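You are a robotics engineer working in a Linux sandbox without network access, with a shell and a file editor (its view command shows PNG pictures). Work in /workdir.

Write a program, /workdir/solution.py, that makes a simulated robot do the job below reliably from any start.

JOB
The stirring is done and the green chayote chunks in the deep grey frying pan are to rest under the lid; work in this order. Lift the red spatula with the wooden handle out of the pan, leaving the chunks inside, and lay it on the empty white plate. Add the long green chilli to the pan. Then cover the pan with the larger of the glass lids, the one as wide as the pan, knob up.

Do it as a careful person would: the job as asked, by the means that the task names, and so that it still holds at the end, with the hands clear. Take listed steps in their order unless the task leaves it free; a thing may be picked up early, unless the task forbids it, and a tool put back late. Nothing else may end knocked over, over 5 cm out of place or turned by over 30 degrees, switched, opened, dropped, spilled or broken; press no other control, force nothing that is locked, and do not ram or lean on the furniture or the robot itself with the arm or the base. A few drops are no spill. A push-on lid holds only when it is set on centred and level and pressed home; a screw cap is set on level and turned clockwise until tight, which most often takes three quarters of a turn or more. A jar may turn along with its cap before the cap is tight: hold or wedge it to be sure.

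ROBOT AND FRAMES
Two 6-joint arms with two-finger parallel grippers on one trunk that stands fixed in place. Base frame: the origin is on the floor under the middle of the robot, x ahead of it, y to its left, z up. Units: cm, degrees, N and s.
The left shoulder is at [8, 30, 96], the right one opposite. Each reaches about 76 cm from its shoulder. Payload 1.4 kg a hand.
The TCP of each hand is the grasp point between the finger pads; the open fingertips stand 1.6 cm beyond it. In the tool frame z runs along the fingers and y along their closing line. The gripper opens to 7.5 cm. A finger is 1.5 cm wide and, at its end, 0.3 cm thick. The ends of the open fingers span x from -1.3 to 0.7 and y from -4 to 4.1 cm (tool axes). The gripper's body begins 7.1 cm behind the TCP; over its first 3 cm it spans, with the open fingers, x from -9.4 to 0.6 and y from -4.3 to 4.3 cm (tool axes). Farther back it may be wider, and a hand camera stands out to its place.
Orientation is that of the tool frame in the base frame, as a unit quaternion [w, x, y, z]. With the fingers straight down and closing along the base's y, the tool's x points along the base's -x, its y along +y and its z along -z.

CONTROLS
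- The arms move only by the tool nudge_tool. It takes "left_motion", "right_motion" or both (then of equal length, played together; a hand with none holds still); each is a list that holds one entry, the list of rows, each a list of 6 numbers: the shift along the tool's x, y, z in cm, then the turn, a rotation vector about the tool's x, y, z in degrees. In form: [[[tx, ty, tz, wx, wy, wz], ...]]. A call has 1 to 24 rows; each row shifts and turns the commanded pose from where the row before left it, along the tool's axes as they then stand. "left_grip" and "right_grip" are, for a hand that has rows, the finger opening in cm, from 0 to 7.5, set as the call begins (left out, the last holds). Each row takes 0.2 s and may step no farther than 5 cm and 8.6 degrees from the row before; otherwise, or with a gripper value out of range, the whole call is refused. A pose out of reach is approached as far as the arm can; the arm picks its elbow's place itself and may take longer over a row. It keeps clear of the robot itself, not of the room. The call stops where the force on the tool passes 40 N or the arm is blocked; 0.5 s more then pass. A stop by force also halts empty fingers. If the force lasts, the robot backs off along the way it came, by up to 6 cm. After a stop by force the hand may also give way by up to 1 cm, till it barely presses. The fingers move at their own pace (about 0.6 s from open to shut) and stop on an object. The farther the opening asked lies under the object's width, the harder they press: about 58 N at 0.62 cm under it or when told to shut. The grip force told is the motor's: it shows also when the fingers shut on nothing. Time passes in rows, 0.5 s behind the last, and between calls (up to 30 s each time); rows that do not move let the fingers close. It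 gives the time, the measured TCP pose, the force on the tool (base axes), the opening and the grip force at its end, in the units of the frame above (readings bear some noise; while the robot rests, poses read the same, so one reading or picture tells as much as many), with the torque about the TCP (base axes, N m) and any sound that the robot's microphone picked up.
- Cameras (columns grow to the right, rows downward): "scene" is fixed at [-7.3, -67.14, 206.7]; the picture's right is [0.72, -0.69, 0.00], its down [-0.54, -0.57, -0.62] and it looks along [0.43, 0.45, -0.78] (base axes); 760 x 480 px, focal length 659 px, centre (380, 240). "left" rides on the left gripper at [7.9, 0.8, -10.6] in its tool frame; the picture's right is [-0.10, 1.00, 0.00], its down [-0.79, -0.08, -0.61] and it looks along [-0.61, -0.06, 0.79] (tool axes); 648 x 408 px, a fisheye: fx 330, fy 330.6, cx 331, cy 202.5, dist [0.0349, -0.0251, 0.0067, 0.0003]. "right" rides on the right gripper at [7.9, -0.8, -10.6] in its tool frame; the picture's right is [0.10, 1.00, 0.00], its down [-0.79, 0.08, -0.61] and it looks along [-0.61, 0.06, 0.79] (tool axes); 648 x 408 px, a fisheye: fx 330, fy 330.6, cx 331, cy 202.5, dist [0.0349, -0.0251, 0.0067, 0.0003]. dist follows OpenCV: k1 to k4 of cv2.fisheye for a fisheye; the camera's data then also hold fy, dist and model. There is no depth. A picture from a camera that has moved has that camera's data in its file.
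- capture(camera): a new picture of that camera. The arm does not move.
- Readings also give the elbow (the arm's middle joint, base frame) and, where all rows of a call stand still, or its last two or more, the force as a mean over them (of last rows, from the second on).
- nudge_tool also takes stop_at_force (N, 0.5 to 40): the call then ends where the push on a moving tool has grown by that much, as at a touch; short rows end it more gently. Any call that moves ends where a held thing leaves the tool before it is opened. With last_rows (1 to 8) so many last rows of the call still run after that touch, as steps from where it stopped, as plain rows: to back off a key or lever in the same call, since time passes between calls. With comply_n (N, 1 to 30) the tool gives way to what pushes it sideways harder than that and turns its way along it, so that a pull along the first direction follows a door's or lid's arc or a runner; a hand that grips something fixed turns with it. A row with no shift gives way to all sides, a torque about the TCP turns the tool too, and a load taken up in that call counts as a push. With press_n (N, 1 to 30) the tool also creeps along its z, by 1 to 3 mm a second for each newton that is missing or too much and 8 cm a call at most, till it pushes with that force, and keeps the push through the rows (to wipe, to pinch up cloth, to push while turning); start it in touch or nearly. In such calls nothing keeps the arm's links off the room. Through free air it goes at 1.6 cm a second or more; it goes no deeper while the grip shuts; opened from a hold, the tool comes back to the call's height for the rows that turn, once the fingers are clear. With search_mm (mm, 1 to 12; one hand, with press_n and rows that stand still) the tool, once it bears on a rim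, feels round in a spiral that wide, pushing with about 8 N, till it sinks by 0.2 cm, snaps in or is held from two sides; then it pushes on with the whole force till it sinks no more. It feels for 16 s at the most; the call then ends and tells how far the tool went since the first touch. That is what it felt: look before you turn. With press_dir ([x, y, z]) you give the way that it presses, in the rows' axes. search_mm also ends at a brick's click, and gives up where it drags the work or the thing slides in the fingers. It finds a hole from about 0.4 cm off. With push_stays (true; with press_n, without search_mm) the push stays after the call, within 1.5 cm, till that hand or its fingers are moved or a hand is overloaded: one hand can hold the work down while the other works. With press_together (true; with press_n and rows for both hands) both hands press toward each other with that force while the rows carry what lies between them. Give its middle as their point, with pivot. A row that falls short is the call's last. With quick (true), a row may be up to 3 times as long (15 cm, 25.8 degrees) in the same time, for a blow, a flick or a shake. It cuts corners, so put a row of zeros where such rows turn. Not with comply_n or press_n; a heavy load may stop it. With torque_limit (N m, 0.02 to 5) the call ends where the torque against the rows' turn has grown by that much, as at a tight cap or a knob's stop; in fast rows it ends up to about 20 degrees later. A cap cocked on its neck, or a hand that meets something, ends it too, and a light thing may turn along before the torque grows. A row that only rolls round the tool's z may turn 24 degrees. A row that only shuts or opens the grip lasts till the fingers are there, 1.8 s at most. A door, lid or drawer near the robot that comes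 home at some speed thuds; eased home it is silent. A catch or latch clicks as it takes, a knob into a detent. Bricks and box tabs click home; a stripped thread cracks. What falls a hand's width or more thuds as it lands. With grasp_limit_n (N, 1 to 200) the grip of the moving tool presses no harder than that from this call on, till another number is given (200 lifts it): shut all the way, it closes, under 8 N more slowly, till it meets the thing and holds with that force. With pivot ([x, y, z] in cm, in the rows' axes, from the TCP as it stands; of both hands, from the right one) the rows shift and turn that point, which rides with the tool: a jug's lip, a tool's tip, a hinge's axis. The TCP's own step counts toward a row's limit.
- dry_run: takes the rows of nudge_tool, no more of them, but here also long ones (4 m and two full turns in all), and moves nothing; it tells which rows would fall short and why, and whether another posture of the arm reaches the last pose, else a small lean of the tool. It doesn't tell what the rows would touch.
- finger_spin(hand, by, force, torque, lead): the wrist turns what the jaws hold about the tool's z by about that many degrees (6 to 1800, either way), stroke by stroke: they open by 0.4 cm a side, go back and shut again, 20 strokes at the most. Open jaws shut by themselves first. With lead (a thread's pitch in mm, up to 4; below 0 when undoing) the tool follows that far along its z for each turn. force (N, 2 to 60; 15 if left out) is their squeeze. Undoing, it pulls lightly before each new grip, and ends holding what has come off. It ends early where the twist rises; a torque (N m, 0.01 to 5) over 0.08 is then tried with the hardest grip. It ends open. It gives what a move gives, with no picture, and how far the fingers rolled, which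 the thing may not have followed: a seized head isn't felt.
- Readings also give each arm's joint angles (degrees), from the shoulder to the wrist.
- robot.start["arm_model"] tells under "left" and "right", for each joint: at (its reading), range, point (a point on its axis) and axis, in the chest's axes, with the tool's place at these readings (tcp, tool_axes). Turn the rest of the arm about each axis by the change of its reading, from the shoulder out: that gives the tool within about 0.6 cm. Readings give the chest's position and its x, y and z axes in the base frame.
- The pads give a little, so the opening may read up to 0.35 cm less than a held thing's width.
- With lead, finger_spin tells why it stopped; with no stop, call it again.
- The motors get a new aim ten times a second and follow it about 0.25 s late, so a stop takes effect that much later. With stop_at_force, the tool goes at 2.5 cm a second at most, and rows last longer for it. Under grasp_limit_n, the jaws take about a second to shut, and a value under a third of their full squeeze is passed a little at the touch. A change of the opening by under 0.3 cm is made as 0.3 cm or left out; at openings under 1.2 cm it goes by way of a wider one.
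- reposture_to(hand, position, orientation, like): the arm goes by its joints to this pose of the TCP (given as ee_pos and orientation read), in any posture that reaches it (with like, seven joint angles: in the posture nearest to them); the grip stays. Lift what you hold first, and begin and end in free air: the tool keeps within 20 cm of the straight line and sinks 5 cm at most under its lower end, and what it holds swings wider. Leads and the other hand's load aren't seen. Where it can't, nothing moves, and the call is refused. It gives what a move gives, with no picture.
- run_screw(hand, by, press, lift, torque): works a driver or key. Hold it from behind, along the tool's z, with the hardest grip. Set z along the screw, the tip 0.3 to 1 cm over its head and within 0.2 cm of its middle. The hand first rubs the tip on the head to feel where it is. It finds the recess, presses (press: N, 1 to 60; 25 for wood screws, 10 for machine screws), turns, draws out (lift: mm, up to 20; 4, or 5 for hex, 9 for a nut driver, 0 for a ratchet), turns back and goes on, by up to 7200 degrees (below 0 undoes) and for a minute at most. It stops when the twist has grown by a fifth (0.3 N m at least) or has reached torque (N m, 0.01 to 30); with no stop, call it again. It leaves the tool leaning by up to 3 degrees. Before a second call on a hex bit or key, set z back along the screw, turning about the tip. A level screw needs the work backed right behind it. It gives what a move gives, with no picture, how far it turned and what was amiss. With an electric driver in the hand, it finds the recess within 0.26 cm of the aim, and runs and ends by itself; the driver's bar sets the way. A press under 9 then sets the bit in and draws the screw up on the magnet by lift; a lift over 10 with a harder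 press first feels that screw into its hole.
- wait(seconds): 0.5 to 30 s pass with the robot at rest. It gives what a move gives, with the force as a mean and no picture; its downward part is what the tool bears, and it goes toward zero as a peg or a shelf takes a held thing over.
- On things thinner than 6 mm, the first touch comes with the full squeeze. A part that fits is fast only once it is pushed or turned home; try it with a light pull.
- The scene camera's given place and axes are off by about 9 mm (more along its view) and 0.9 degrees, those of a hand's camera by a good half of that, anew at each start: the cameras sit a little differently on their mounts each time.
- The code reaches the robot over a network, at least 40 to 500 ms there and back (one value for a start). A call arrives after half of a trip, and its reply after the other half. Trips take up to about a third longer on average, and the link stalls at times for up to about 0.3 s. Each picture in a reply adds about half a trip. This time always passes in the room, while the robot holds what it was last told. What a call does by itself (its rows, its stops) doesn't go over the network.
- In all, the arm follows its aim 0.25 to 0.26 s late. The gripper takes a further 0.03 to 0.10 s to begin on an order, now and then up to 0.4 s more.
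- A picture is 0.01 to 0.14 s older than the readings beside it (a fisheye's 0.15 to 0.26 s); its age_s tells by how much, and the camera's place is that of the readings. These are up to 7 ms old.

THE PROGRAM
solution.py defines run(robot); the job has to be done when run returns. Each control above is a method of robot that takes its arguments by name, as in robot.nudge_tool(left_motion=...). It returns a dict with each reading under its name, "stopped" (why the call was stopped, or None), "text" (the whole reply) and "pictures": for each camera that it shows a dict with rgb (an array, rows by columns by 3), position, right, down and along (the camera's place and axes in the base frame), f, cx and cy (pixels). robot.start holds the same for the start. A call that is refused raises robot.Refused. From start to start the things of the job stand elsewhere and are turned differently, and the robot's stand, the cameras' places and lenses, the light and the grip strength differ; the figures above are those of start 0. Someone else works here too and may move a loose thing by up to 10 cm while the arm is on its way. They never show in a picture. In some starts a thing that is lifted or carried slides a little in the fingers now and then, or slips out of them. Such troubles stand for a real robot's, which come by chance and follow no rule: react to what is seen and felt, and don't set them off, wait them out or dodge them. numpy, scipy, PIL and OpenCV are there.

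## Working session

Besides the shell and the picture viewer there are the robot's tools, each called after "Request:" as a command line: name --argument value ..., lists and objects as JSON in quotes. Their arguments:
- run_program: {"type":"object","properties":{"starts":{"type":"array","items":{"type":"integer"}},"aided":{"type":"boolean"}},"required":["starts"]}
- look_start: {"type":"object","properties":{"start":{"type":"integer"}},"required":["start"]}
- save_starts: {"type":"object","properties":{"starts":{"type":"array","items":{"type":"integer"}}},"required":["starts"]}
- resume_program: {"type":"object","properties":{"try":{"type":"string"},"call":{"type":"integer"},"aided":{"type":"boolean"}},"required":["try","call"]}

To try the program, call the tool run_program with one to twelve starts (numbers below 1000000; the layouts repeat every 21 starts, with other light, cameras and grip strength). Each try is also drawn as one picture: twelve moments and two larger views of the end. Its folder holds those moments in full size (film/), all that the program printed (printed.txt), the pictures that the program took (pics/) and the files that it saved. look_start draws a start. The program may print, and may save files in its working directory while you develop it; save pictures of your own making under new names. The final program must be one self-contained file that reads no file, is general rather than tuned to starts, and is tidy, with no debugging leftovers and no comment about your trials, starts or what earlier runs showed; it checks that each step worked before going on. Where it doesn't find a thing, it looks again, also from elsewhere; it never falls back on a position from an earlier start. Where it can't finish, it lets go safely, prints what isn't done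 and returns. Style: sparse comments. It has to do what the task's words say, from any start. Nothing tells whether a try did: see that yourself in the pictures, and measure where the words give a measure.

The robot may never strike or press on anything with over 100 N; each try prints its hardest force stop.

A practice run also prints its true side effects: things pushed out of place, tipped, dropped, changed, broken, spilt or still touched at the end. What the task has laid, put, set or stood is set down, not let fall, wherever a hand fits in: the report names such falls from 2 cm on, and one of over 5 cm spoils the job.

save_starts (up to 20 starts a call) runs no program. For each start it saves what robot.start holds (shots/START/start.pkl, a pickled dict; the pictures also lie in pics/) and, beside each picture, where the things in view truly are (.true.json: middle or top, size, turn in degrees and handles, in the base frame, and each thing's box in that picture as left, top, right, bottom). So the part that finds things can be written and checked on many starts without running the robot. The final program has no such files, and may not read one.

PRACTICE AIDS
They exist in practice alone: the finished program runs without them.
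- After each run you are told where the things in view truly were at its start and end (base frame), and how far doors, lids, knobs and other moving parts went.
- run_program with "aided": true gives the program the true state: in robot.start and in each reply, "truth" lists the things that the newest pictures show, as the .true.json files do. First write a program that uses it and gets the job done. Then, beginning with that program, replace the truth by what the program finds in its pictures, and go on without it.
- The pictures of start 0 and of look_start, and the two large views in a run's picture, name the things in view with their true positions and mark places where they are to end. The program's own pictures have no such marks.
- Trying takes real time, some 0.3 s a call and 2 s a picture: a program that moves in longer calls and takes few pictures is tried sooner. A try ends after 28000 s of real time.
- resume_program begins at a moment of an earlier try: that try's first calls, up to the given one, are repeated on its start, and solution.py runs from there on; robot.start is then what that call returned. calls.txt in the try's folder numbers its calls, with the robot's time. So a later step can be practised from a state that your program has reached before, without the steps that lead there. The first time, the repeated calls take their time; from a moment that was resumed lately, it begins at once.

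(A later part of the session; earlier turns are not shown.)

Request:
run_program --starts '[63021,100339,137657,174975,212293,249611,286929,324247,361565,398883,436201]'

```text
start 63021: the program ran to its end; ended at 320 s after 184 calls; force stops 0; side effects: none; picture: runs/041_start63021/film.png
truly, at the start (base frame, cm): red silicone spatula middle [52.9, 10.3, 97.0], turned -90.0 degrees; side plate middle [52.6, -35.6, 91.0], turned 30.0 degrees; chilli middle [50.0, -12.0, 91.1], turned 0.0 degrees; deep frying pan middle [60.7, 12.4, 95.1], turned 35.0 degrees; glass pan lid middle [54.0, 40.0, 93.7], turned -90.0 degrees; chayote chunk middle [48.0, 16.4, 92.1], turned 172.0 degrees; chayote chunk middle [46.9, 14.1, 92.3], turned 171.0 degrees; chayote chunk middle [45.5, 11.8, 91.9], turned 171.0 degrees; chayote chunk middle [42.7, 9.2, 92.0], turned 171.0 degrees; chayote chunk middle [44.1, 9.9, 92.1], turned 172.0 degrees; chayote chunk middle [52.1, 17.9, 92.0], turned 171.0 degrees; chayote chunk middle [50.2, 15.1, 92.4], turned 171.0 degrees; chayote chunk middle [50.0, 12.2, 91.5], turned 171.0 degrees; chayote chunk middle [46.8, 9.7, 91.8], turned 171.0 degrees; chayote chunk middle [42.3, 6.4, 92.0], turned 174.0 degrees; chayote chunk middle [48.8, 11.1, 92.2], turned 171.0 degrees
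truly, at the end (base frame, cm): red silicone spatula middle [55.1, -35.8, 92.6], turned 173.0 degrees; side plate middle [52.6, -35.6, 91.0], turned 30.0 degrees; chilli middle [48.2, 4.9, 92.7], turned 68.0 degrees; deep frying pan middle [60.8, 12.3, 95.1], turned 35.0 degrees; glass pan lid middle [52.9, 7.1, 101.6], turned -128.0 degrees; chayote chunk middle [48.1, 16.4, 92.0], turned 172.0 degrees; chayote chunk middle [47.0, 14.1, 92.2], turned 171.0 degrees; chayote chunk middle [45.6, 11.8, 91.9], turned 171.0 degrees; chayote chunk middle [42.7, 9.2, 91.9], turned 171.0 degrees; chayote chunk middle [44.1, 9.9, 92.1], turned 172.0 degrees; chayote chunk middle [52.2, 17.8, 91.9], turned 171.0 degrees; chayote chunk middle [50.2, 15.1, 92.3], turned 171.0 degrees; chayote chunk middle [42.3, 6.4, 92.0], turned 174.0 degrees; chayote chunk middle [46.9, 9.6, 91.8], turned 171.0 degrees; chayote chunk middle [48.8, 11.1, 92.2], turned 171.0 degrees; chayote chunk middle [50.0, 12.1, 91.5], turned 171.0 degrees
truly, parts that move: middle burner knob turns from 0 (shut) to 170 (open) degrees: 0 at the start, 0 to 0 on the way, 0 at the end; left burner knob turns from 0 (shut) to 170 (open) degrees: 0 at the start, 0 to 0 on the way, 0 at the end; right burner knob turns from 0 (shut) to 170 (open) degrees: 0 at the start, 0 to 0 on the way, 0 at the end; kitchen scale tare button slides from 0 (shut) to 2 (open) mm: -0 at the start, -0 to -0 on the way, -0 at the end
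The spatula is on the plate, the chilli is in the pan and the lid is on.

start 100339: the program ran to its end; ended at 344 s after 186 calls; force stops 0; side effects: none; picture: runs/041_start100339/film.png
truly, at the start (base frame, cm): red silicone spatula middle [47.9, 5.3, 97.0], turned -90.0 degrees; side plate middle [46.8, -42.3, 91.0], turned -72.0 degrees; chilli middle [45.0, -17.0, 91.1], turned 0.0 degrees; deep frying pan middle [55.7, 7.4, 95.1], turned 35.0 degrees; glass pan lid middle [49.0, 35.0, 93.7], turned -90.0 degrees; chayote chunk middle [43.0, 11.4, 92.1], turned 172.0 degrees; chayote chunk middle [41.9, 9.1, 92.3], turned 171.0 degrees; chayote chunk middle [47.1, 12.9, 92.0], turned 171.0 degrees; chayote chunk middle [40.5, 6.8, 91.9], turned 171.0 degrees; chayote chunk middle [45.2, 10.1, 92.4], turned 171.0 degrees; chayote chunk middle [39.1, 4.9, 92.1], turned 172.0 degrees; chayote chunk middle [37.7, 4.2, 92.0], turned 171.0 degrees; chayote chunk middle [43.8, 6.1, 92.2], turned 171.0 degrees; chayote chunk middle [41.8, 4.7, 91.8], turned 171.0 degrees; chayote chunk middle [37.3, 1.4, 92.0], turned 174.0 degrees; chayote chunk middle [40.7, 2.8, 92.1], turned 174.0 degrees
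truly, at the end (base frame, cm): red silicone spatula middle [48.4, -44.3, 92.6], turned 131.0 degrees; side plate middle [46.8, -42.3, 91.0], turned -72.0 degrees; chilli middle [43.8, -1.4, 94.2], turned 37.0 degrees; deep frying pan middle [55.8, 7.3, 95.1], turned 35.0 degrees; glass pan lid middle [47.9, 2.2, 101.6], turned -131.0 degrees; chayote chunk middle [43.0, 11.4, 92.0], turned 172.0 degrees; chayote chunk middle [42.0, 9.1, 92.2], turned 171.0 degrees; chayote chunk middle [47.2, 12.8, 91.9], turned 171.0 degrees; chayote chunk middle [45.2, 10.1, 92.3], turned 171.0 degrees; chayote chunk middle [40.6, 6.8, 91.9], turned 171.0 degrees; chayote chunk middle [41.9, -6.6, 92.1], turned 172.0 degrees; chayote chunk middle [39.1, 4.9, 92.1], turned 172.0 degrees; chayote chunk middle [37.7, 4.2, 91.9], turned 171.0 degrees; chayote chunk middle [49.4, 11.9, 91.9], turned 172.0 degrees; chayote chunk middle [43.8, 6.1, 92.2], turned 171.0 degrees; chayote chunk middle [46.6, -7.8, 92.2], turned 170.0 degrees
truly, parts that move: middle burner knob turns from 0 (shut) to 170 (open) degrees: 0 at the start, 0 to 0 on the way, 0 at the end; left burner knob turns from 0 (shut) to 170 (open) degrees: 0 at the start, 0 to 0 on the way, 0 at the end; right burner knob turns from 0 (shut) to 170 (open) degrees: 0 at the start, 0 to 0 on the way, 0 at the end; kitchen scale tare button slides from 0 (shut) to 2 (open) mm: -0 at the start, -0 to -0 on the way, -0 at the end
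The spatula is on the plate, the chilli is in the pan and the lid is on.

start 137657: the program ran to its end; ended at 366 s after 184 calls; force stops 0; side effects: none; picture: runs/041_start137657/film.png
truly, at the start (base frame, cm): red silicone spatula middle [52.9, 5.3, 97.0], turned -90.0 degrees; side plate middle [54.6, -40.9, 91.0], turned 4.0 degrees; chilli middle [50.0, -17.0, 91.1], turned 0.0 degrees; deep frying pan middle [60.7, 7.4, 95.1], turned 35.0 degrees; glass pan lid middle [54.0, 35.0, 93.7], turned -90.0 degrees; chayote chunk middle [48.0, 11.4, 92.1], turned 172.0 degrees; chayote chunk middle [46.9, 9.1, 92.3], turned 171.0 degrees; chayote chunk middle [52.1, 12.9, 92.0], turned 171.0 degrees; chayote chunk middle [45.5, 6.8, 91.9], turned 171.0 degrees; chayote chunk middle [50.2, 10.1, 92.4], turned 171.0 degrees; chayote chunk middle [42.7, 4.2, 92.0], turned 171.0 degrees; chayote chunk middle [44.1, 4.9, 92.1], turned 172.0 degrees; chayote chunk middle [46.9, -6.6, 92.1], turned 172.0 degrees; chayote chunk middle [50.0, 7.2, 91.5], turned 171.0 degrees; chayote chunk middle [45.5, -3.9, 91.7], turned 171.0 degrees; chayote chunk middle [48.8, 6.1, 92.2], turned 171.0 degrees
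truly, at the end (base frame, cm): red silicone spatula middle [57.6, -41.3, 92.6], turned 172.0 degrees; side plate middle [54.6, -40.9, 91.0], turned 4.0 degrees; chilli middle [48.7, -0.8, 94.2], turned 32.0 degrees; deep frying pan middle [60.8, 7.3, 95.1], turned 35.0 degrees; glass pan lid middle [53.0, 2.0, 101.2], turned -130.0 degrees; chayote chunk middle [48.1, 11.4, 92.0], turned 172.0 degrees; chayote chunk middle [46.9, -6.6, 92.1], turned 172.0 degrees; chayote chunk middle [47.0, 9.1, 92.2], turned 171.0 degrees; chayote chunk middle [45.6, 6.8, 91.9], turned 171.0 degrees; chayote chunk middle [52.2, 12.8, 91.9], turned 171.0 degrees; chayote chunk middle [43.2, -2.8, 92.4], turned 173.0 degrees; chayote chunk middle [45.5, -3.9, 91.7], turned 171.0 degrees; chayote chunk middle [42.7, 4.2, 91.9], turned 170.0 degrees; chayote chunk middle [44.1, 4.9, 92.1], turned 172.0 degrees; chayote chunk middle [50.2, 10.1, 92.3], turned 171.0 degrees; chayote chunk middle [51.6, -7.8, 92.2], turned 169.0 degrees
truly, parts that move: middle burner knob turns from 0 (shut) to 170 (open) degrees: 0 at the start, 0 to 0 on the way, 0 at the end; left burner knob turns from 0 (shut) to 170 (open) degrees: 0 at the start, 0 to 0 on the way, 0 at the end; right burner knob turns from 0 (shut) to 170 (open) degrees: 0 at the start, 0 to 0 on the way, 0 at the end; kitchen scale tare button slides from 0 (shut) to 2 (open) mm: -0 at the start, -0 to -0 on the way, -0 at the end
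The spatula is on the plate, the chilli is in the pan and the lid is on.

start 174975: the program ran to its end; ended at 545 s after 254 calls; force stops 0; side effects: none; picture: runs/041_start174975/film.png
truly, at the start (base frame, cm): red silicone spatula middle [57.9, 0.3, 97.0], turned -90.0 degrees; side plate middle [57.1, -40.2, 91.0], turned 37.0 degrees; chilli middle [55.0, -22.0, 91.1], turned 0.0 degrees; deep frying pan middle [65.7, 2.4, 95.1], turned 35.0 degrees; glass pan lid middle [59.0, 30.0, 93.7], turned -90.0 degrees; chayote chunk middle [51.9, -11.6, 92.1], turned 172.0 degrees; chayote chunk middle [48.2, -7.8, 92.4], turned 173.0 degrees; chayote chunk middle [54.0, -8.9, 91.7], turned 173.0 degrees; chayote chunk middle [53.3, -7.0, 91.7], turned 171.0 degrees; chayote chunk middle [50.8, -4.8, 91.7], turned 172.0 degrees; chayote chunk middle [53.0, 6.4, 92.1], turned 172.0 degrees; chayote chunk middle [47.3, -3.6, 92.0], turned 174.0 degrees; chayote chunk middle [57.1, 7.9, 92.0], turned 171.0 degrees; chayote chunk middle [51.9, 4.1, 92.3], turned 171.0 degrees; chayote chunk middle [55.2, 5.1, 92.4], turned 171.0 degrees; chayote chunk middle [50.7, -2.2, 92.1], turned 174.0 degrees
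truly, at the end (base frame, cm): red silicone spatula middle [60.1, -40.8, 92.6], turned 174.0 degrees; side plate middle [57.1, -40.2, 91.0], turned 37.0 degrees; chilli middle [53.1, -4.7, 92.7], turned 55.0 degrees; deep frying pan middle [65.8, 2.3, 95.1], turned 35.0 degrees; glass pan lid middle [58.2, -3.1, 101.6], turned -122.0 degrees; chayote chunk middle [51.9, -11.6, 92.1], turned 172.0 degrees; chayote chunk middle [48.2, -7.8, 92.4], turned 173.0 degrees; chayote chunk middle [50.6, -8.9, 91.7], turned 171.0 degrees
truly, parts that move: middle burner knob turns from 0 (shut) to 170 (open) degrees: 0 at the start, 0 to 0 on the way, 0 at the end; left burner knob turns from 0 (shut) to 170 (open) degrees: 0 at the start, 0 to 0 on the way, 0 at the end; kitchen scale tare button slides from 0 (shut) to 2 (open) mm: -0 at the start, -0 to -0 on the way, -0 at the end
Trying again: stopped in row 4 (left hand): the held thing left the tool; the commanded pose is now the measured one
Trying again: stopped in row 6 (left hand): the held thing left the tool; the commanded pose is now the measured one
The spatula is on the plate, the chilli is in the pan and the lid is on.

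start 212293: the program ran to its end; ended at 376 s after 199 calls; force stops 0; side effects: none; picture: runs/041_start212293/film.png
truly, at the start (base frame, cm): red silicone spatula middle [52.9, 5.3, 97.0], turned -90.0 degrees; side plate middle [54.7, -35.7, 91.0], turned -68.0 degrees; chilli middle [50.0, -17.0, 91.1], turned 0.0 degrees; deep frying pan middle [60.7, 7.4, 95.1], turned 35.0 degrees; glass pan lid middle [54.0, 35.0, 93.7], turned -90.0 degrees; chayote chunk middle [48.0, 11.4, 92.1], turned 172.0 degrees; chayote chunk middle [46.9, 9.1, 92.3], turned 171.0 degrees; chayote chunk middle [52.1, 12.9, 92.0], turned 171.0 degrees; chayote chunk middle [45.5, 6.8, 91.9], turned 171.0 degrees; chayote chunk middle [50.2, 10.1, 92.4], turned 171.0 degrees; chayote chunk middle [42.7, 4.2, 92.0], turned 171.0 degrees; chayote chunk middle [44.1, 4.9, 92.1], turned 172.0 degrees; chayote chunk middle [46.9, -6.6, 92.1], turned 172.0 degrees; chayote chunk middle [48.8, 6.1, 92.2], turned 171.0 degrees; chayote chunk middle [46.8, 4.7, 91.8], turned 171.0 degrees; chayote chunk middle [43.2, -2.8, 92.4], turned 173.0 degrees
truly, at the end (base frame, cm): red silicone spatula middle [57.7, -36.5, 92.6], turned 171.0 degrees; side plate middle [54.7, -35.7, 91.0], turned -68.0 degrees; chilli middle [48.0, 1.6, 92.7], turned 44.0 degrees; deep frying pan middle [60.8, 7.3, 95.1], turned 35.0 degrees; glass pan lid middle [53.3, 2.0, 101.6], turned -135.0 degrees; chayote chunk middle [48.1, 11.4, 92.0], turned 172.0 degrees; chayote chunk middle [47.0, 9.1, 92.2], turned 171.0 degrees; chayote chunk middle [46.9, -6.6, 92.1], turned 172.0 degrees; chayote chunk middle [52.2, 12.8, 91.9], turned 171.0 degrees; chayote chunk middle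 [45.6, 6.8, 91.9], turned 171.0 degrees; chayote chunk middle [42.7, 4.2, 91.9], turned 170.0 degrees; chayote chunk middle [44.1, 4.9, 92.1], turned 172.0 degrees; chayote chunk middle [50.2, 10.1, 92.3], turned 171.0 degrees; chayote chunk middle [43.2, -2.8, 92.4], turned 173.0 degrees; chayote chunk middle [45.6, -3.9, 91.7], turned 171.0 degrees; chayote chunk middle [51.6, -7.8, 92.2], turned 167.0 degrees
truly, parts that move: middle burner knob turns from 0 (shut) to 170 (open) degrees: 0 at the start, 0 to 0 on the way, 0 at the end; left burner knob turns from 0 (shut) to 170 (open) degrees: 0 at the start, 0 to 0 on the way, 0 at the end; kitchen scale tare button slides from 0 (shut) to 2 (open) mm: -0 at the start, -0 to -0 on the way, -0 at the end
The spatula is on the plate, the chilli is in the pan and the lid is on.

start 249611: the program ran to its end; ended at 313 s after 182 calls; force stops 0; side effects: none; picture: runs/041_start249611/film.png
truly, at the start (base frame, cm): red silicone spatula middle [57.9, 5.3, 97.0], turned -90.0 degrees; side plate middle [59.0, -36.7, 91.0], turned 0.0 degrees; chilli middle [55.0, -17.0, 91.1], turned 0.0 degrees; deep frying pan middle [65.7, 7.4, 95.1], turned 35.0 degrees; glass pan lid middle [59.0, 35.0, 93.7], turned -90.0 degrees; chayote chunk middle [53.0, 11.4, 92.1], turned 172.0 degrees; chayote chunk middle [57.1, 12.9, 92.0], turned 171.0 degrees; chayote chunk middle [51.9, 9.1, 92.3], turned 171.0 degrees; chayote chunk middle [55.2, 10.1, 92.4], turned 171.0 degrees; chayote chunk middle [50.5, 6.8, 91.9], turned 171.0 degrees; chayote chunk middle [51.9, -6.6, 92.1], turned 172.0 degrees; chayote chunk middle [49.1, 4.9, 92.1], turned 172.0 degrees; chayote chunk middle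 [59.3, 11.9, 91.9], turned 172.0 degrees; chayote chunk middle [47.7, 4.2, 92.0], turned 171.0 degrees; chayote chunk middle [55.0, 7.2, 91.5], turned 171.0 degrees; chayote chunk middle [53.8, 6.1, 92.2], turned 171.0 degrees
truly, at the end (base frame, cm): red silicone spatula middle [61.8, -36.5, 92.6], turned -176.0 degrees; side plate middle [59.0, -36.7, 91.0], turned 0.0 degrees; chilli middle [53.2, -1.0, 94.1], turned -6.0 degrees; deep frying pan middle [65.8, 7.3, 95.1], turned 35.0 degrees; glass pan lid middle [58.1, 2.0, 101.6], turned -124.0 degrees; chayote chunk middle [53.1, 11.4, 92.0], turned 172.0 degrees; chayote chunk middle [52.0, 9.1, 92.2], turned 171.0 degrees; chayote chunk middle [50.6, 6.8, 91.9], turned 171.0 degrees; chayote chunk middle [47.7, 4.2, 91.9], turned 170.0 degrees; chayote chunk middle [49.1, 4.9, 92.1], turned 172.0 degrees; chayote chunk middle [57.2, 12.8, 91.9], turned 171.0 degrees; chayote chunk middle [55.2, 10.1, 92.3], turned 171.0 degrees; chayote chunk middle [47.3, 1.5, 92.0], turned 174.0 degrees; chayote chunk middle [51.9, -6.6, 92.1], turned 172.0 degrees
truly, parts that move: middle burner knob turns from 0 (shut) to 170 (open) degrees: 0 at the start, 0 to 0 on the way, 0 at the end; left burner knob turns from 0 (shut) to 170 (open) degrees: 0 at the start, 0 to 0 on the way, 0 at the end; kitchen scale tare button slides from 0 (shut) to 2 (open) mm: -0 at the start, -0 to -0 on the way, -0 at the end
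The spatula is on the plate, the chilli is in the pan and the lid is on.

start 286929: the program ran to its end; ended at 339 s after 186 calls; force stops 0; side effects: none; picture: runs/041_start286929/film.png
truly, at the start (base frame, cm): red silicone spatula middle [52.9, 0.3, 97.0], turned -90.0 degrees; side plate middle [59.2, -43.8, 91.0], turned 170.0 degrees; chilli middle [50.0, -22.0, 91.1], turned 0.0 degrees; deep frying pan middle [60.7, 2.4, 95.1], turned 35.0 degrees; glass pan lid middle [54.0, 30.0, 93.7], turned -90.0 degrees; chayote chunk middle [46.9, -11.6, 92.1], turned 172.0 degrees; chayote chunk middle [45.5, -8.9, 91.7], turned 171.0 degrees; chayote chunk middle [43.2, -7.8, 92.4], turned 173.0 degrees; chayote chunk middle [49.0, -8.9, 91.7], turned 173.0 degrees; chayote chunk middle [48.3, -7.0, 91.7], turned 171.0 degrees; chayote chunk middle [42.3, -3.6, 92.0], turned 174.0 degrees; chayote chunk middle [45.8, -4.8, 91.7], turned 172.0 degrees; chayote chunk middle [54.4, -13.1, 92.0], turned 167.0 degrees; chayote chunk middle [48.0, 6.4, 92.1], turned 172.0 degrees; chayote chunk middle [52.1, 7.9, 92.0], turned 171.0 degrees; chayote chunk middle [54.6, -10.6, 92.0], turned 168.0 degrees
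truly, at the end (base frame, cm): red silicone spatula middle [61.5, -45.2, 92.6], turned 151.0 degrees; side plate middle [59.2, -43.8, 91.0], turned 170.0 degrees; chilli middle [49.8, -3.2, 92.8], turned 0.0 degrees; deep frying pan middle [60.8, 2.3, 95.1], turned 35.0 degrees; glass pan lid middle [53.1, -2.9, 101.6], turned -125.0 degrees; chayote chunk middle [46.9, -11.6, 92.1], turned 172.0 degrees; chayote chunk middle [43.2, -7.8, 92.4], turned 173.0 degrees; chayote chunk middle [45.6, -8.9, 91.7], turned 171.0 degrees; chayote chunk middle [51.6, -12.8, 92.2], turned 170.0 degrees; chayote chunk middle [49.0, -8.9, 91.7], turned 173.0 degrees; chayote chunk middle [42.3, -3.5, 92.0], turned 174.0 degrees; chayote chunk middle [54.4, -13.1, 91.9], turned 166.0 degrees; chayote chunk middle [48.3, -7.0, 91.7], turned 171.0 degrees; chayote chunk middle [45.8, -4.8, 91.7], turned 172.0 degrees; chayote chunk middle [51.8, -9.8, 91.8], turned 172.0 degrees; chayote chunk middle [48.1, 6.4, 92.0], turned 172.0 degrees
truly, parts that move: middle burner knob turns from 0 (shut) to 170 (open) degrees: 0 at the start, 0 to 0 on the way, 0 at the end; left burner knob turns from 0 (shut) to 170 (open) degrees: 0 at the start, 0 to 0 on the way, 0 at the end; right burner knob turns from 0 (shut) to 170 (open) degrees: 0 at the start, 0 to 0 on the way, 0 at the end; kitchen scale tare button slides from 0 (shut) to 2 (open) mm: -0 at the start, -0 to -0 on the way, -0 at the end
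The spatula is on the plate, the chilli is in the pan and the lid is on.

start 324247: the program ran to its end; ended at 328 s after 183 calls; force stops 0; side effects: none; picture: runs/041_start324247/film.png
truly, at the start (base frame, cm): red silicone spatula middle [57.9, 5.3, 97.0], turned -90.0 degrees; side plate middle [58.7, -41.3, 91.0], turned -79.0 degrees; chilli middle [55.0, -17.0, 91.1], turned 0.0 degrees; deep frying pan middle [65.7, 7.4, 95.1], turned 35.0 degrees; glass pan lid middle [59.0, 35.0, 93.7], turned -90.0 degrees; chayote chunk middle [53.0, 11.4, 92.1], turned 172.0 degrees; chayote chunk middle [57.1, 12.9, 92.0], turned 171.0 degrees; chayote chunk middle [55.2, 10.1, 92.4], turned 171.0 degrees; chayote chunk middle [59.3, 11.9, 91.9], turned 172.0 degrees; chayote chunk middle [53.8, 6.1, 92.2], turned 171.0 degrees; chayote chunk middle [57.5, 7.9, 92.6], turned 171.0 degrees; chayote chunk middle [59.5, 8.5, 91.8], turned 172.0 degrees; chayote chunk middle [63.9, 12.2, 93.3], turned 172.0 degrees; chayote chunk middle [61.7, 9.1, 92.3], turned 172.0 degrees; chayote chunk middle [63.6, 9.8, 94.3], turned 145.0 degrees; chayote chunk middle [57.5, 3.8, 91.8], turned 171.0 degrees
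truly, at the end (base frame, cm): red silicone spatula middle [61.4, -41.3, 92.6], turned -176.0 degrees; side plate middle [58.7, -41.3, 91.0], turned -79.0 degrees; chilli middle [52.8, -0.2, 93.0], turned 56.0 degrees; deep frying pan middle [65.9, 7.2, 95.1], turned 34.0 degrees; glass pan lid middle [58.1, 1.8, 101.2], turned -126.0 degrees; chayote chunk middle [53.3, 11.4, 92.0], turned 171.0 degrees; chayote chunk middle [52.1, 9.1, 92.2], turned 171.0 degrees; chayote chunk middle [47.8, 4.3, 91.9], turned 170.0 degrees; chayote chunk middle [50.7, 6.8, 91.8], turned 170.0 degrees; chayote chunk middle [49.3, 5.0, 92.1], turned 171.0 degrees; chayote chunk middle [57.4, 12.8, 91.9], turned 171.0 degrees; chayote chunk middle [55.4, 10.0, 92.3], turned 170.0 degrees
truly, parts that move: middle burner knob turns from 0 (shut) to 170 (open) degrees: 0 at the start, 0 to 0 on the way, 0 at the end; left burner knob turns from 0 (shut) to 170 (open) degrees: 0 at the start, 0 to 0 on the way, 0 at the end; right burner knob turns from 0 (shut) to 170 (open) degrees: 0 at the start, 0 to 0 on the way, 0 at the end; left pan cupboard door turns from 0 (shut) to 108 (open) degrees: 0 at the start, 0 to 0 on the way, 0 at the end; kitchen scale tare button slides from 0 (shut) to 2 (open) mm: -0 at the start, -0 to -0 on the way, -0 at the end
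The spatula is on the plate, the chilli is in the pan and the lid is on.

start 361565: the program ran to its end; ended at 340 s after 184 calls; force stops 0; side effects: none; picture: runs/041_start361565/film.png
truly, at the start (base frame, cm): red silicone spatula middle [52.9, 10.3, 97.0], turned -90.0 degrees; side plate middle [50.3, -33.3, 91.0], turned -159.0 degrees; chilli middle [50.0, -12.0, 91.1], turned 0.0 degrees; deep frying pan middle [60.7, 12.4, 95.1], turned 35.0 degrees; glass pan lid middle [54.0, 40.0, 93.7], turned -90.0 degrees; chayote chunk middle [48.0, 16.4, 92.1], turned 172.0 degrees; chayote chunk middle [46.9, 14.1, 92.3], turned 171.0 degrees; chayote chunk middle [45.5, 11.8, 91.9], turned 171.0 degrees; chayote chunk middle [42.7, 9.2, 92.0], turned 171.0 degrees; chayote chunk middle [44.1, 9.9, 92.1], turned 172.0 degrees; chayote chunk middle [52.1, 17.9, 92.0], turned 171.0 degrees; chayote chunk middle [50.2, 15.1, 92.4], turned 171.0 degrees; chayote chunk middle [46.8, 9.7, 91.8], turned 171.0 degrees; chayote chunk middle [42.3, 6.4, 92.0], turned 174.0 degrees; chayote chunk middle [48.8, 11.1, 92.2], turned 171.0 degrees; chayote chunk middle [45.7, 7.8, 92.1], turned 174.0 degrees
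truly, at the end (base frame, cm): red silicone spatula middle [53.3, -33.4, 92.6], turned 172.0 degrees; side plate middle [50.3, -33.3, 91.0], turned -159.0 degrees; chilli middle [48.7, 6.9, 93.4], turned 10.0 degrees; deep frying pan middle [60.8, 12.3, 95.1], turned 35.0 degrees; glass pan lid middle [53.2, 7.1, 101.6], turned -128.0 degrees; chayote chunk middle [48.1, 16.4, 92.0], turned 172.0 degrees; chayote chunk middle [47.0, 14.1, 92.2], turned 171.0 degrees; chayote chunk middle [45.6, 11.8, 91.9], turned 171.0 degrees; chayote chunk middle [42.7, 9.2, 91.9], turned 170.0 degrees; chayote chunk middle [44.1, 9.9, 92.1], turned 172.0 degrees; chayote chunk middle [52.2, 17.8, 91.9], turned 171.0 degrees; chayote chunk middle [50.2, 15.1, 92.3], turned 171.0 degrees; chayote chunk middle [42.3, 6.5, 92.0], turned 174.0 degrees; chayote chunk middle [46.9, 9.6, 91.8], turned 171.0 degrees; chayote chunk middle [48.9, 11.1, 92.2], turned 171.0 degrees; chayote chunk middle [45.8, 7.8, 92.1], turned 174.0 degrees
truly, parts that move: middle burner knob turns from 0 (shut) to 170 (open) degrees: 0 at the start, 0 to 0 on the way, 0 at the end; left burner knob turns from 0 (shut) to 170 (open) degrees: 0 at the start, 0 to 0 on the way, 0 at the end; kitchen scale tare button slides from 0 (shut) to 2 (open) mm: -0 at the start, -0 to -0 on the way, -0 at the end
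The spatula is on the plate, the chilli is in the pan and the lid is on.

start 398883: the program ran to its end; ended at 332 s after 187 calls; force stops 0; side effects: none; picture: runs/041_start398883/film.png
truly, at the start (base frame, cm): red silicone spatula middle [47.9, 5.3, 97.0], turned -90.0 degrees; side plate middle [47.7, -34.8, 91.0], turned 159.0 degrees; chilli middle [45.0, -17.0, 91.1], turned 0.0 degrees; deep frying pan middle [55.7, 7.4, 95.1], turned 35.0 degrees; glass pan lid middle [49.0, 35.0, 93.7], turned -90.0 degrees; chayote chunk middle [43.0, 11.4, 92.1], turned 172.0 degrees; chayote chunk middle [41.9, 9.1, 92.3], turned 171.0 degrees; chayote chunk middle [47.1, 12.9, 92.0], turned 171.0 degrees; chayote chunk middle [40.5, 6.8, 91.9], turned 171.0 degrees; chayote chunk middle [45.2, 10.1, 92.4], turned 171.0 degrees; chayote chunk middle [39.1, 4.9, 92.1], turned 172.0 degrees; chayote chunk middle [37.7, 4.2, 92.0], turned 171.0 degrees; chayote chunk middle [45.0, 7.2, 91.5], turned 171.0 degrees; chayote chunk middle [43.8, 6.1, 92.2], turned 171.0 degrees; chayote chunk middle [41.8, 4.7, 91.8], turned 171.0 degrees; chayote chunk middle [49.3, 11.9, 91.9], turned 172.0 degrees
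truly, at the end (base frame, cm): red silicone spatula middle [50.9, -35.6, 92.6], turned 171.0 degrees; side plate middle [47.7, -34.8, 91.0], turned 159.0 degrees; chilli middle [43.8, -1.5, 94.1], turned 33.0 degrees; deep frying pan middle [55.8, 7.3, 95.1], turned 35.0 degrees; glass pan lid middle [48.0, 2.0, 101.2], turned -130.0 degrees; chayote chunk middle [43.1, 11.4, 92.0], turned 172.0 degrees; chayote chunk middle [42.0, 9.1, 92.2], turned 171.0 degrees; chayote chunk middle [47.2, 12.8, 91.9], turned 171.0 degrees; chayote chunk middle [45.2, 10.1, 92.3], turned 171.0 degrees; chayote chunk middle [40.6, 6.8, 91.9], turned 171.0 degrees; chayote chunk middle [39.1, 4.9, 92.1], turned 172.0 degrees; chayote chunk middle [37.7, 4.2, 91.9], turned 170.0 degrees; chayote chunk middle [49.4, 11.9, 91.9], turned 172.0 degrees; chayote chunk middle [45.1, 7.1, 91.5], turned 171.0 degrees; chayote chunk middle [43.8, 6.1, 92.2], turned 171.0 degrees; chayote chunk middle [41.9, -6.6, 92.1], turned 172.0 degrees
truly, parts that move: middle burner knob turns from 0 (shut) to 170 (open) degrees: 0 at the start, 0 to 0 on the way, 0 at the end; left burner knob turns from 0 (shut) to 170 (open) degrees: 0 at the start, 0 to 0 on the way, 0 at the end; kitchen scale tare button slides from 0 (shut) to 2 (open) mm: -0 at the start, -0 to -0 on the way, -0 at the end
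The spatula is on the plate, the chilli is in the pan and the lid is on.

start 436201: the program ran to its end; ended at 370 s after 183 calls; force stops 0; side effects: none; picture: runs/041_start436201/film.png
truly, at the start (base frame, cm): red silicone spatula middle [52.9, 5.3, 97.0], turned -90.0 degrees; side plate middle [57.3, -36.6, 91.0], turned -170.0 degrees; chilli middle [50.0, -17.0, 91.1], turned 0.0 degrees; deep frying pan middle [60.7, 7.4, 95.1], turned 35.0 degrees; glass pan lid middle [54.0, 35.0, 93.7], turned -90.0 degrees; chayote chunk middle [48.0, 11.4, 92.1], turned 172.0 degrees; chayote chunk middle [46.9, 9.1, 92.3], turned 171.0 degrees; chayote chunk middle [52.1, 12.9, 92.0], turned 171.0 degrees; chayote chunk middle [45.5, 6.8, 91.9], turned 171.0 degrees; chayote chunk middle [50.2, 10.1, 92.4], turned 171.0 degrees; chayote chunk middle [42.7, 4.2, 92.0], turned 171.0 degrees; chayote chunk middle [44.1, 4.9, 92.1], turned 172.0 degrees; chayote chunk middle [46.9, -6.6, 92.1], turned 172.0 degrees; chayote chunk middle [45.5, -3.9, 91.7], turned 171.0 degrees; chayote chunk middle [54.3, 11.9, 91.9], turned 172.0 degrees; chayote chunk middle [48.8, 6.1, 92.2], turned 171.0 degrees
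truly, at the end (base frame, cm): red silicone spatula middle [59.8, -38.3, 92.6], turned 151.0 degrees; side plate middle [57.3, -36.6, 91.0], turned -169.0 degrees; chilli middle [48.8, 1.1, 92.7], turned 56.0 degrees; deep frying pan middle [60.9, 7.2, 95.1], turned 34.0 degrees; glass pan lid middle [53.1, 2.0, 101.6], turned -129.0 degrees; chayote chunk middle [48.2, 11.3, 92.0], turned 171.0 degrees; chayote chunk middle [47.1, 9.1, 92.2], turned 171.0 degrees; chayote chunk middle [45.7, 6.8, 91.9], turned 170.0 degrees; chayote chunk middle [52.4, 12.8, 91.9], turned 171.0 degrees; chayote chunk middle [42.8, 4.3, 91.9], turned 170.0 degrees; chayote chunk middle [44.2, 5.0, 92.1], turned 171.0 degrees; chayote chunk middle [50.4, 10.0, 92.3], turned 170.0 degrees; chayote chunk middle [46.9, -6.6, 92.1], turned 171.0 degrees; chayote chunk middle [42.4, 1.5, 92.0], turned 173.0 degrees; chayote chunk middle [43.3, -2.8, 92.4], turned 172.0 degrees; chayote chunk middle [45.6, -3.9, 91.7], turned 170.0 degrees
truly, parts that move: middle burner knob turns from 0 (shut) to 170 (open) degrees: 0 at the start, 0 to 0 on the way, 0 at the end; left burner knob turns from 0 (shut) to 170 (open) degrees: 0 at the start, 0 to 0 on the way, 0 at the end; kitchen scale tare button slides from 0 (shut) to 2 (open) mm: -0 at the start, -0 to -0 on the way, -0 at the end
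The spatula is on the plate, the chilli is in the pan and the lid is on.
```

```bash
cd /workdir && cmp solution.py dev/solution_v4.py && echo same && wc -l solution.py && ls runs | tail -15 && ls runs/041_start174975 && cat runs/041_start174975/printed.txt
```

```text
same
1145 solution.py
039_start441358
039_start554433
040_start176424
040_start554433
041_start100339
041_start137657
041_start174975
041_start212293
041_start249611
041_start286929
041_start324247
041_start361565
041_start398883
041_start436201
041_start63021
calls.txt
film
film.png
pics
printed.txt
solution.py
Trying again: stopped in row 4 (left hand): the held thing left the tool; the commanded pose is now the measured one
Trying again: stopped in row 6 (left hand): the held thing left the tool; the commanded pose is now the measured one
The spatula is on the plate, the chilli is in the pan and the lid is on.
```

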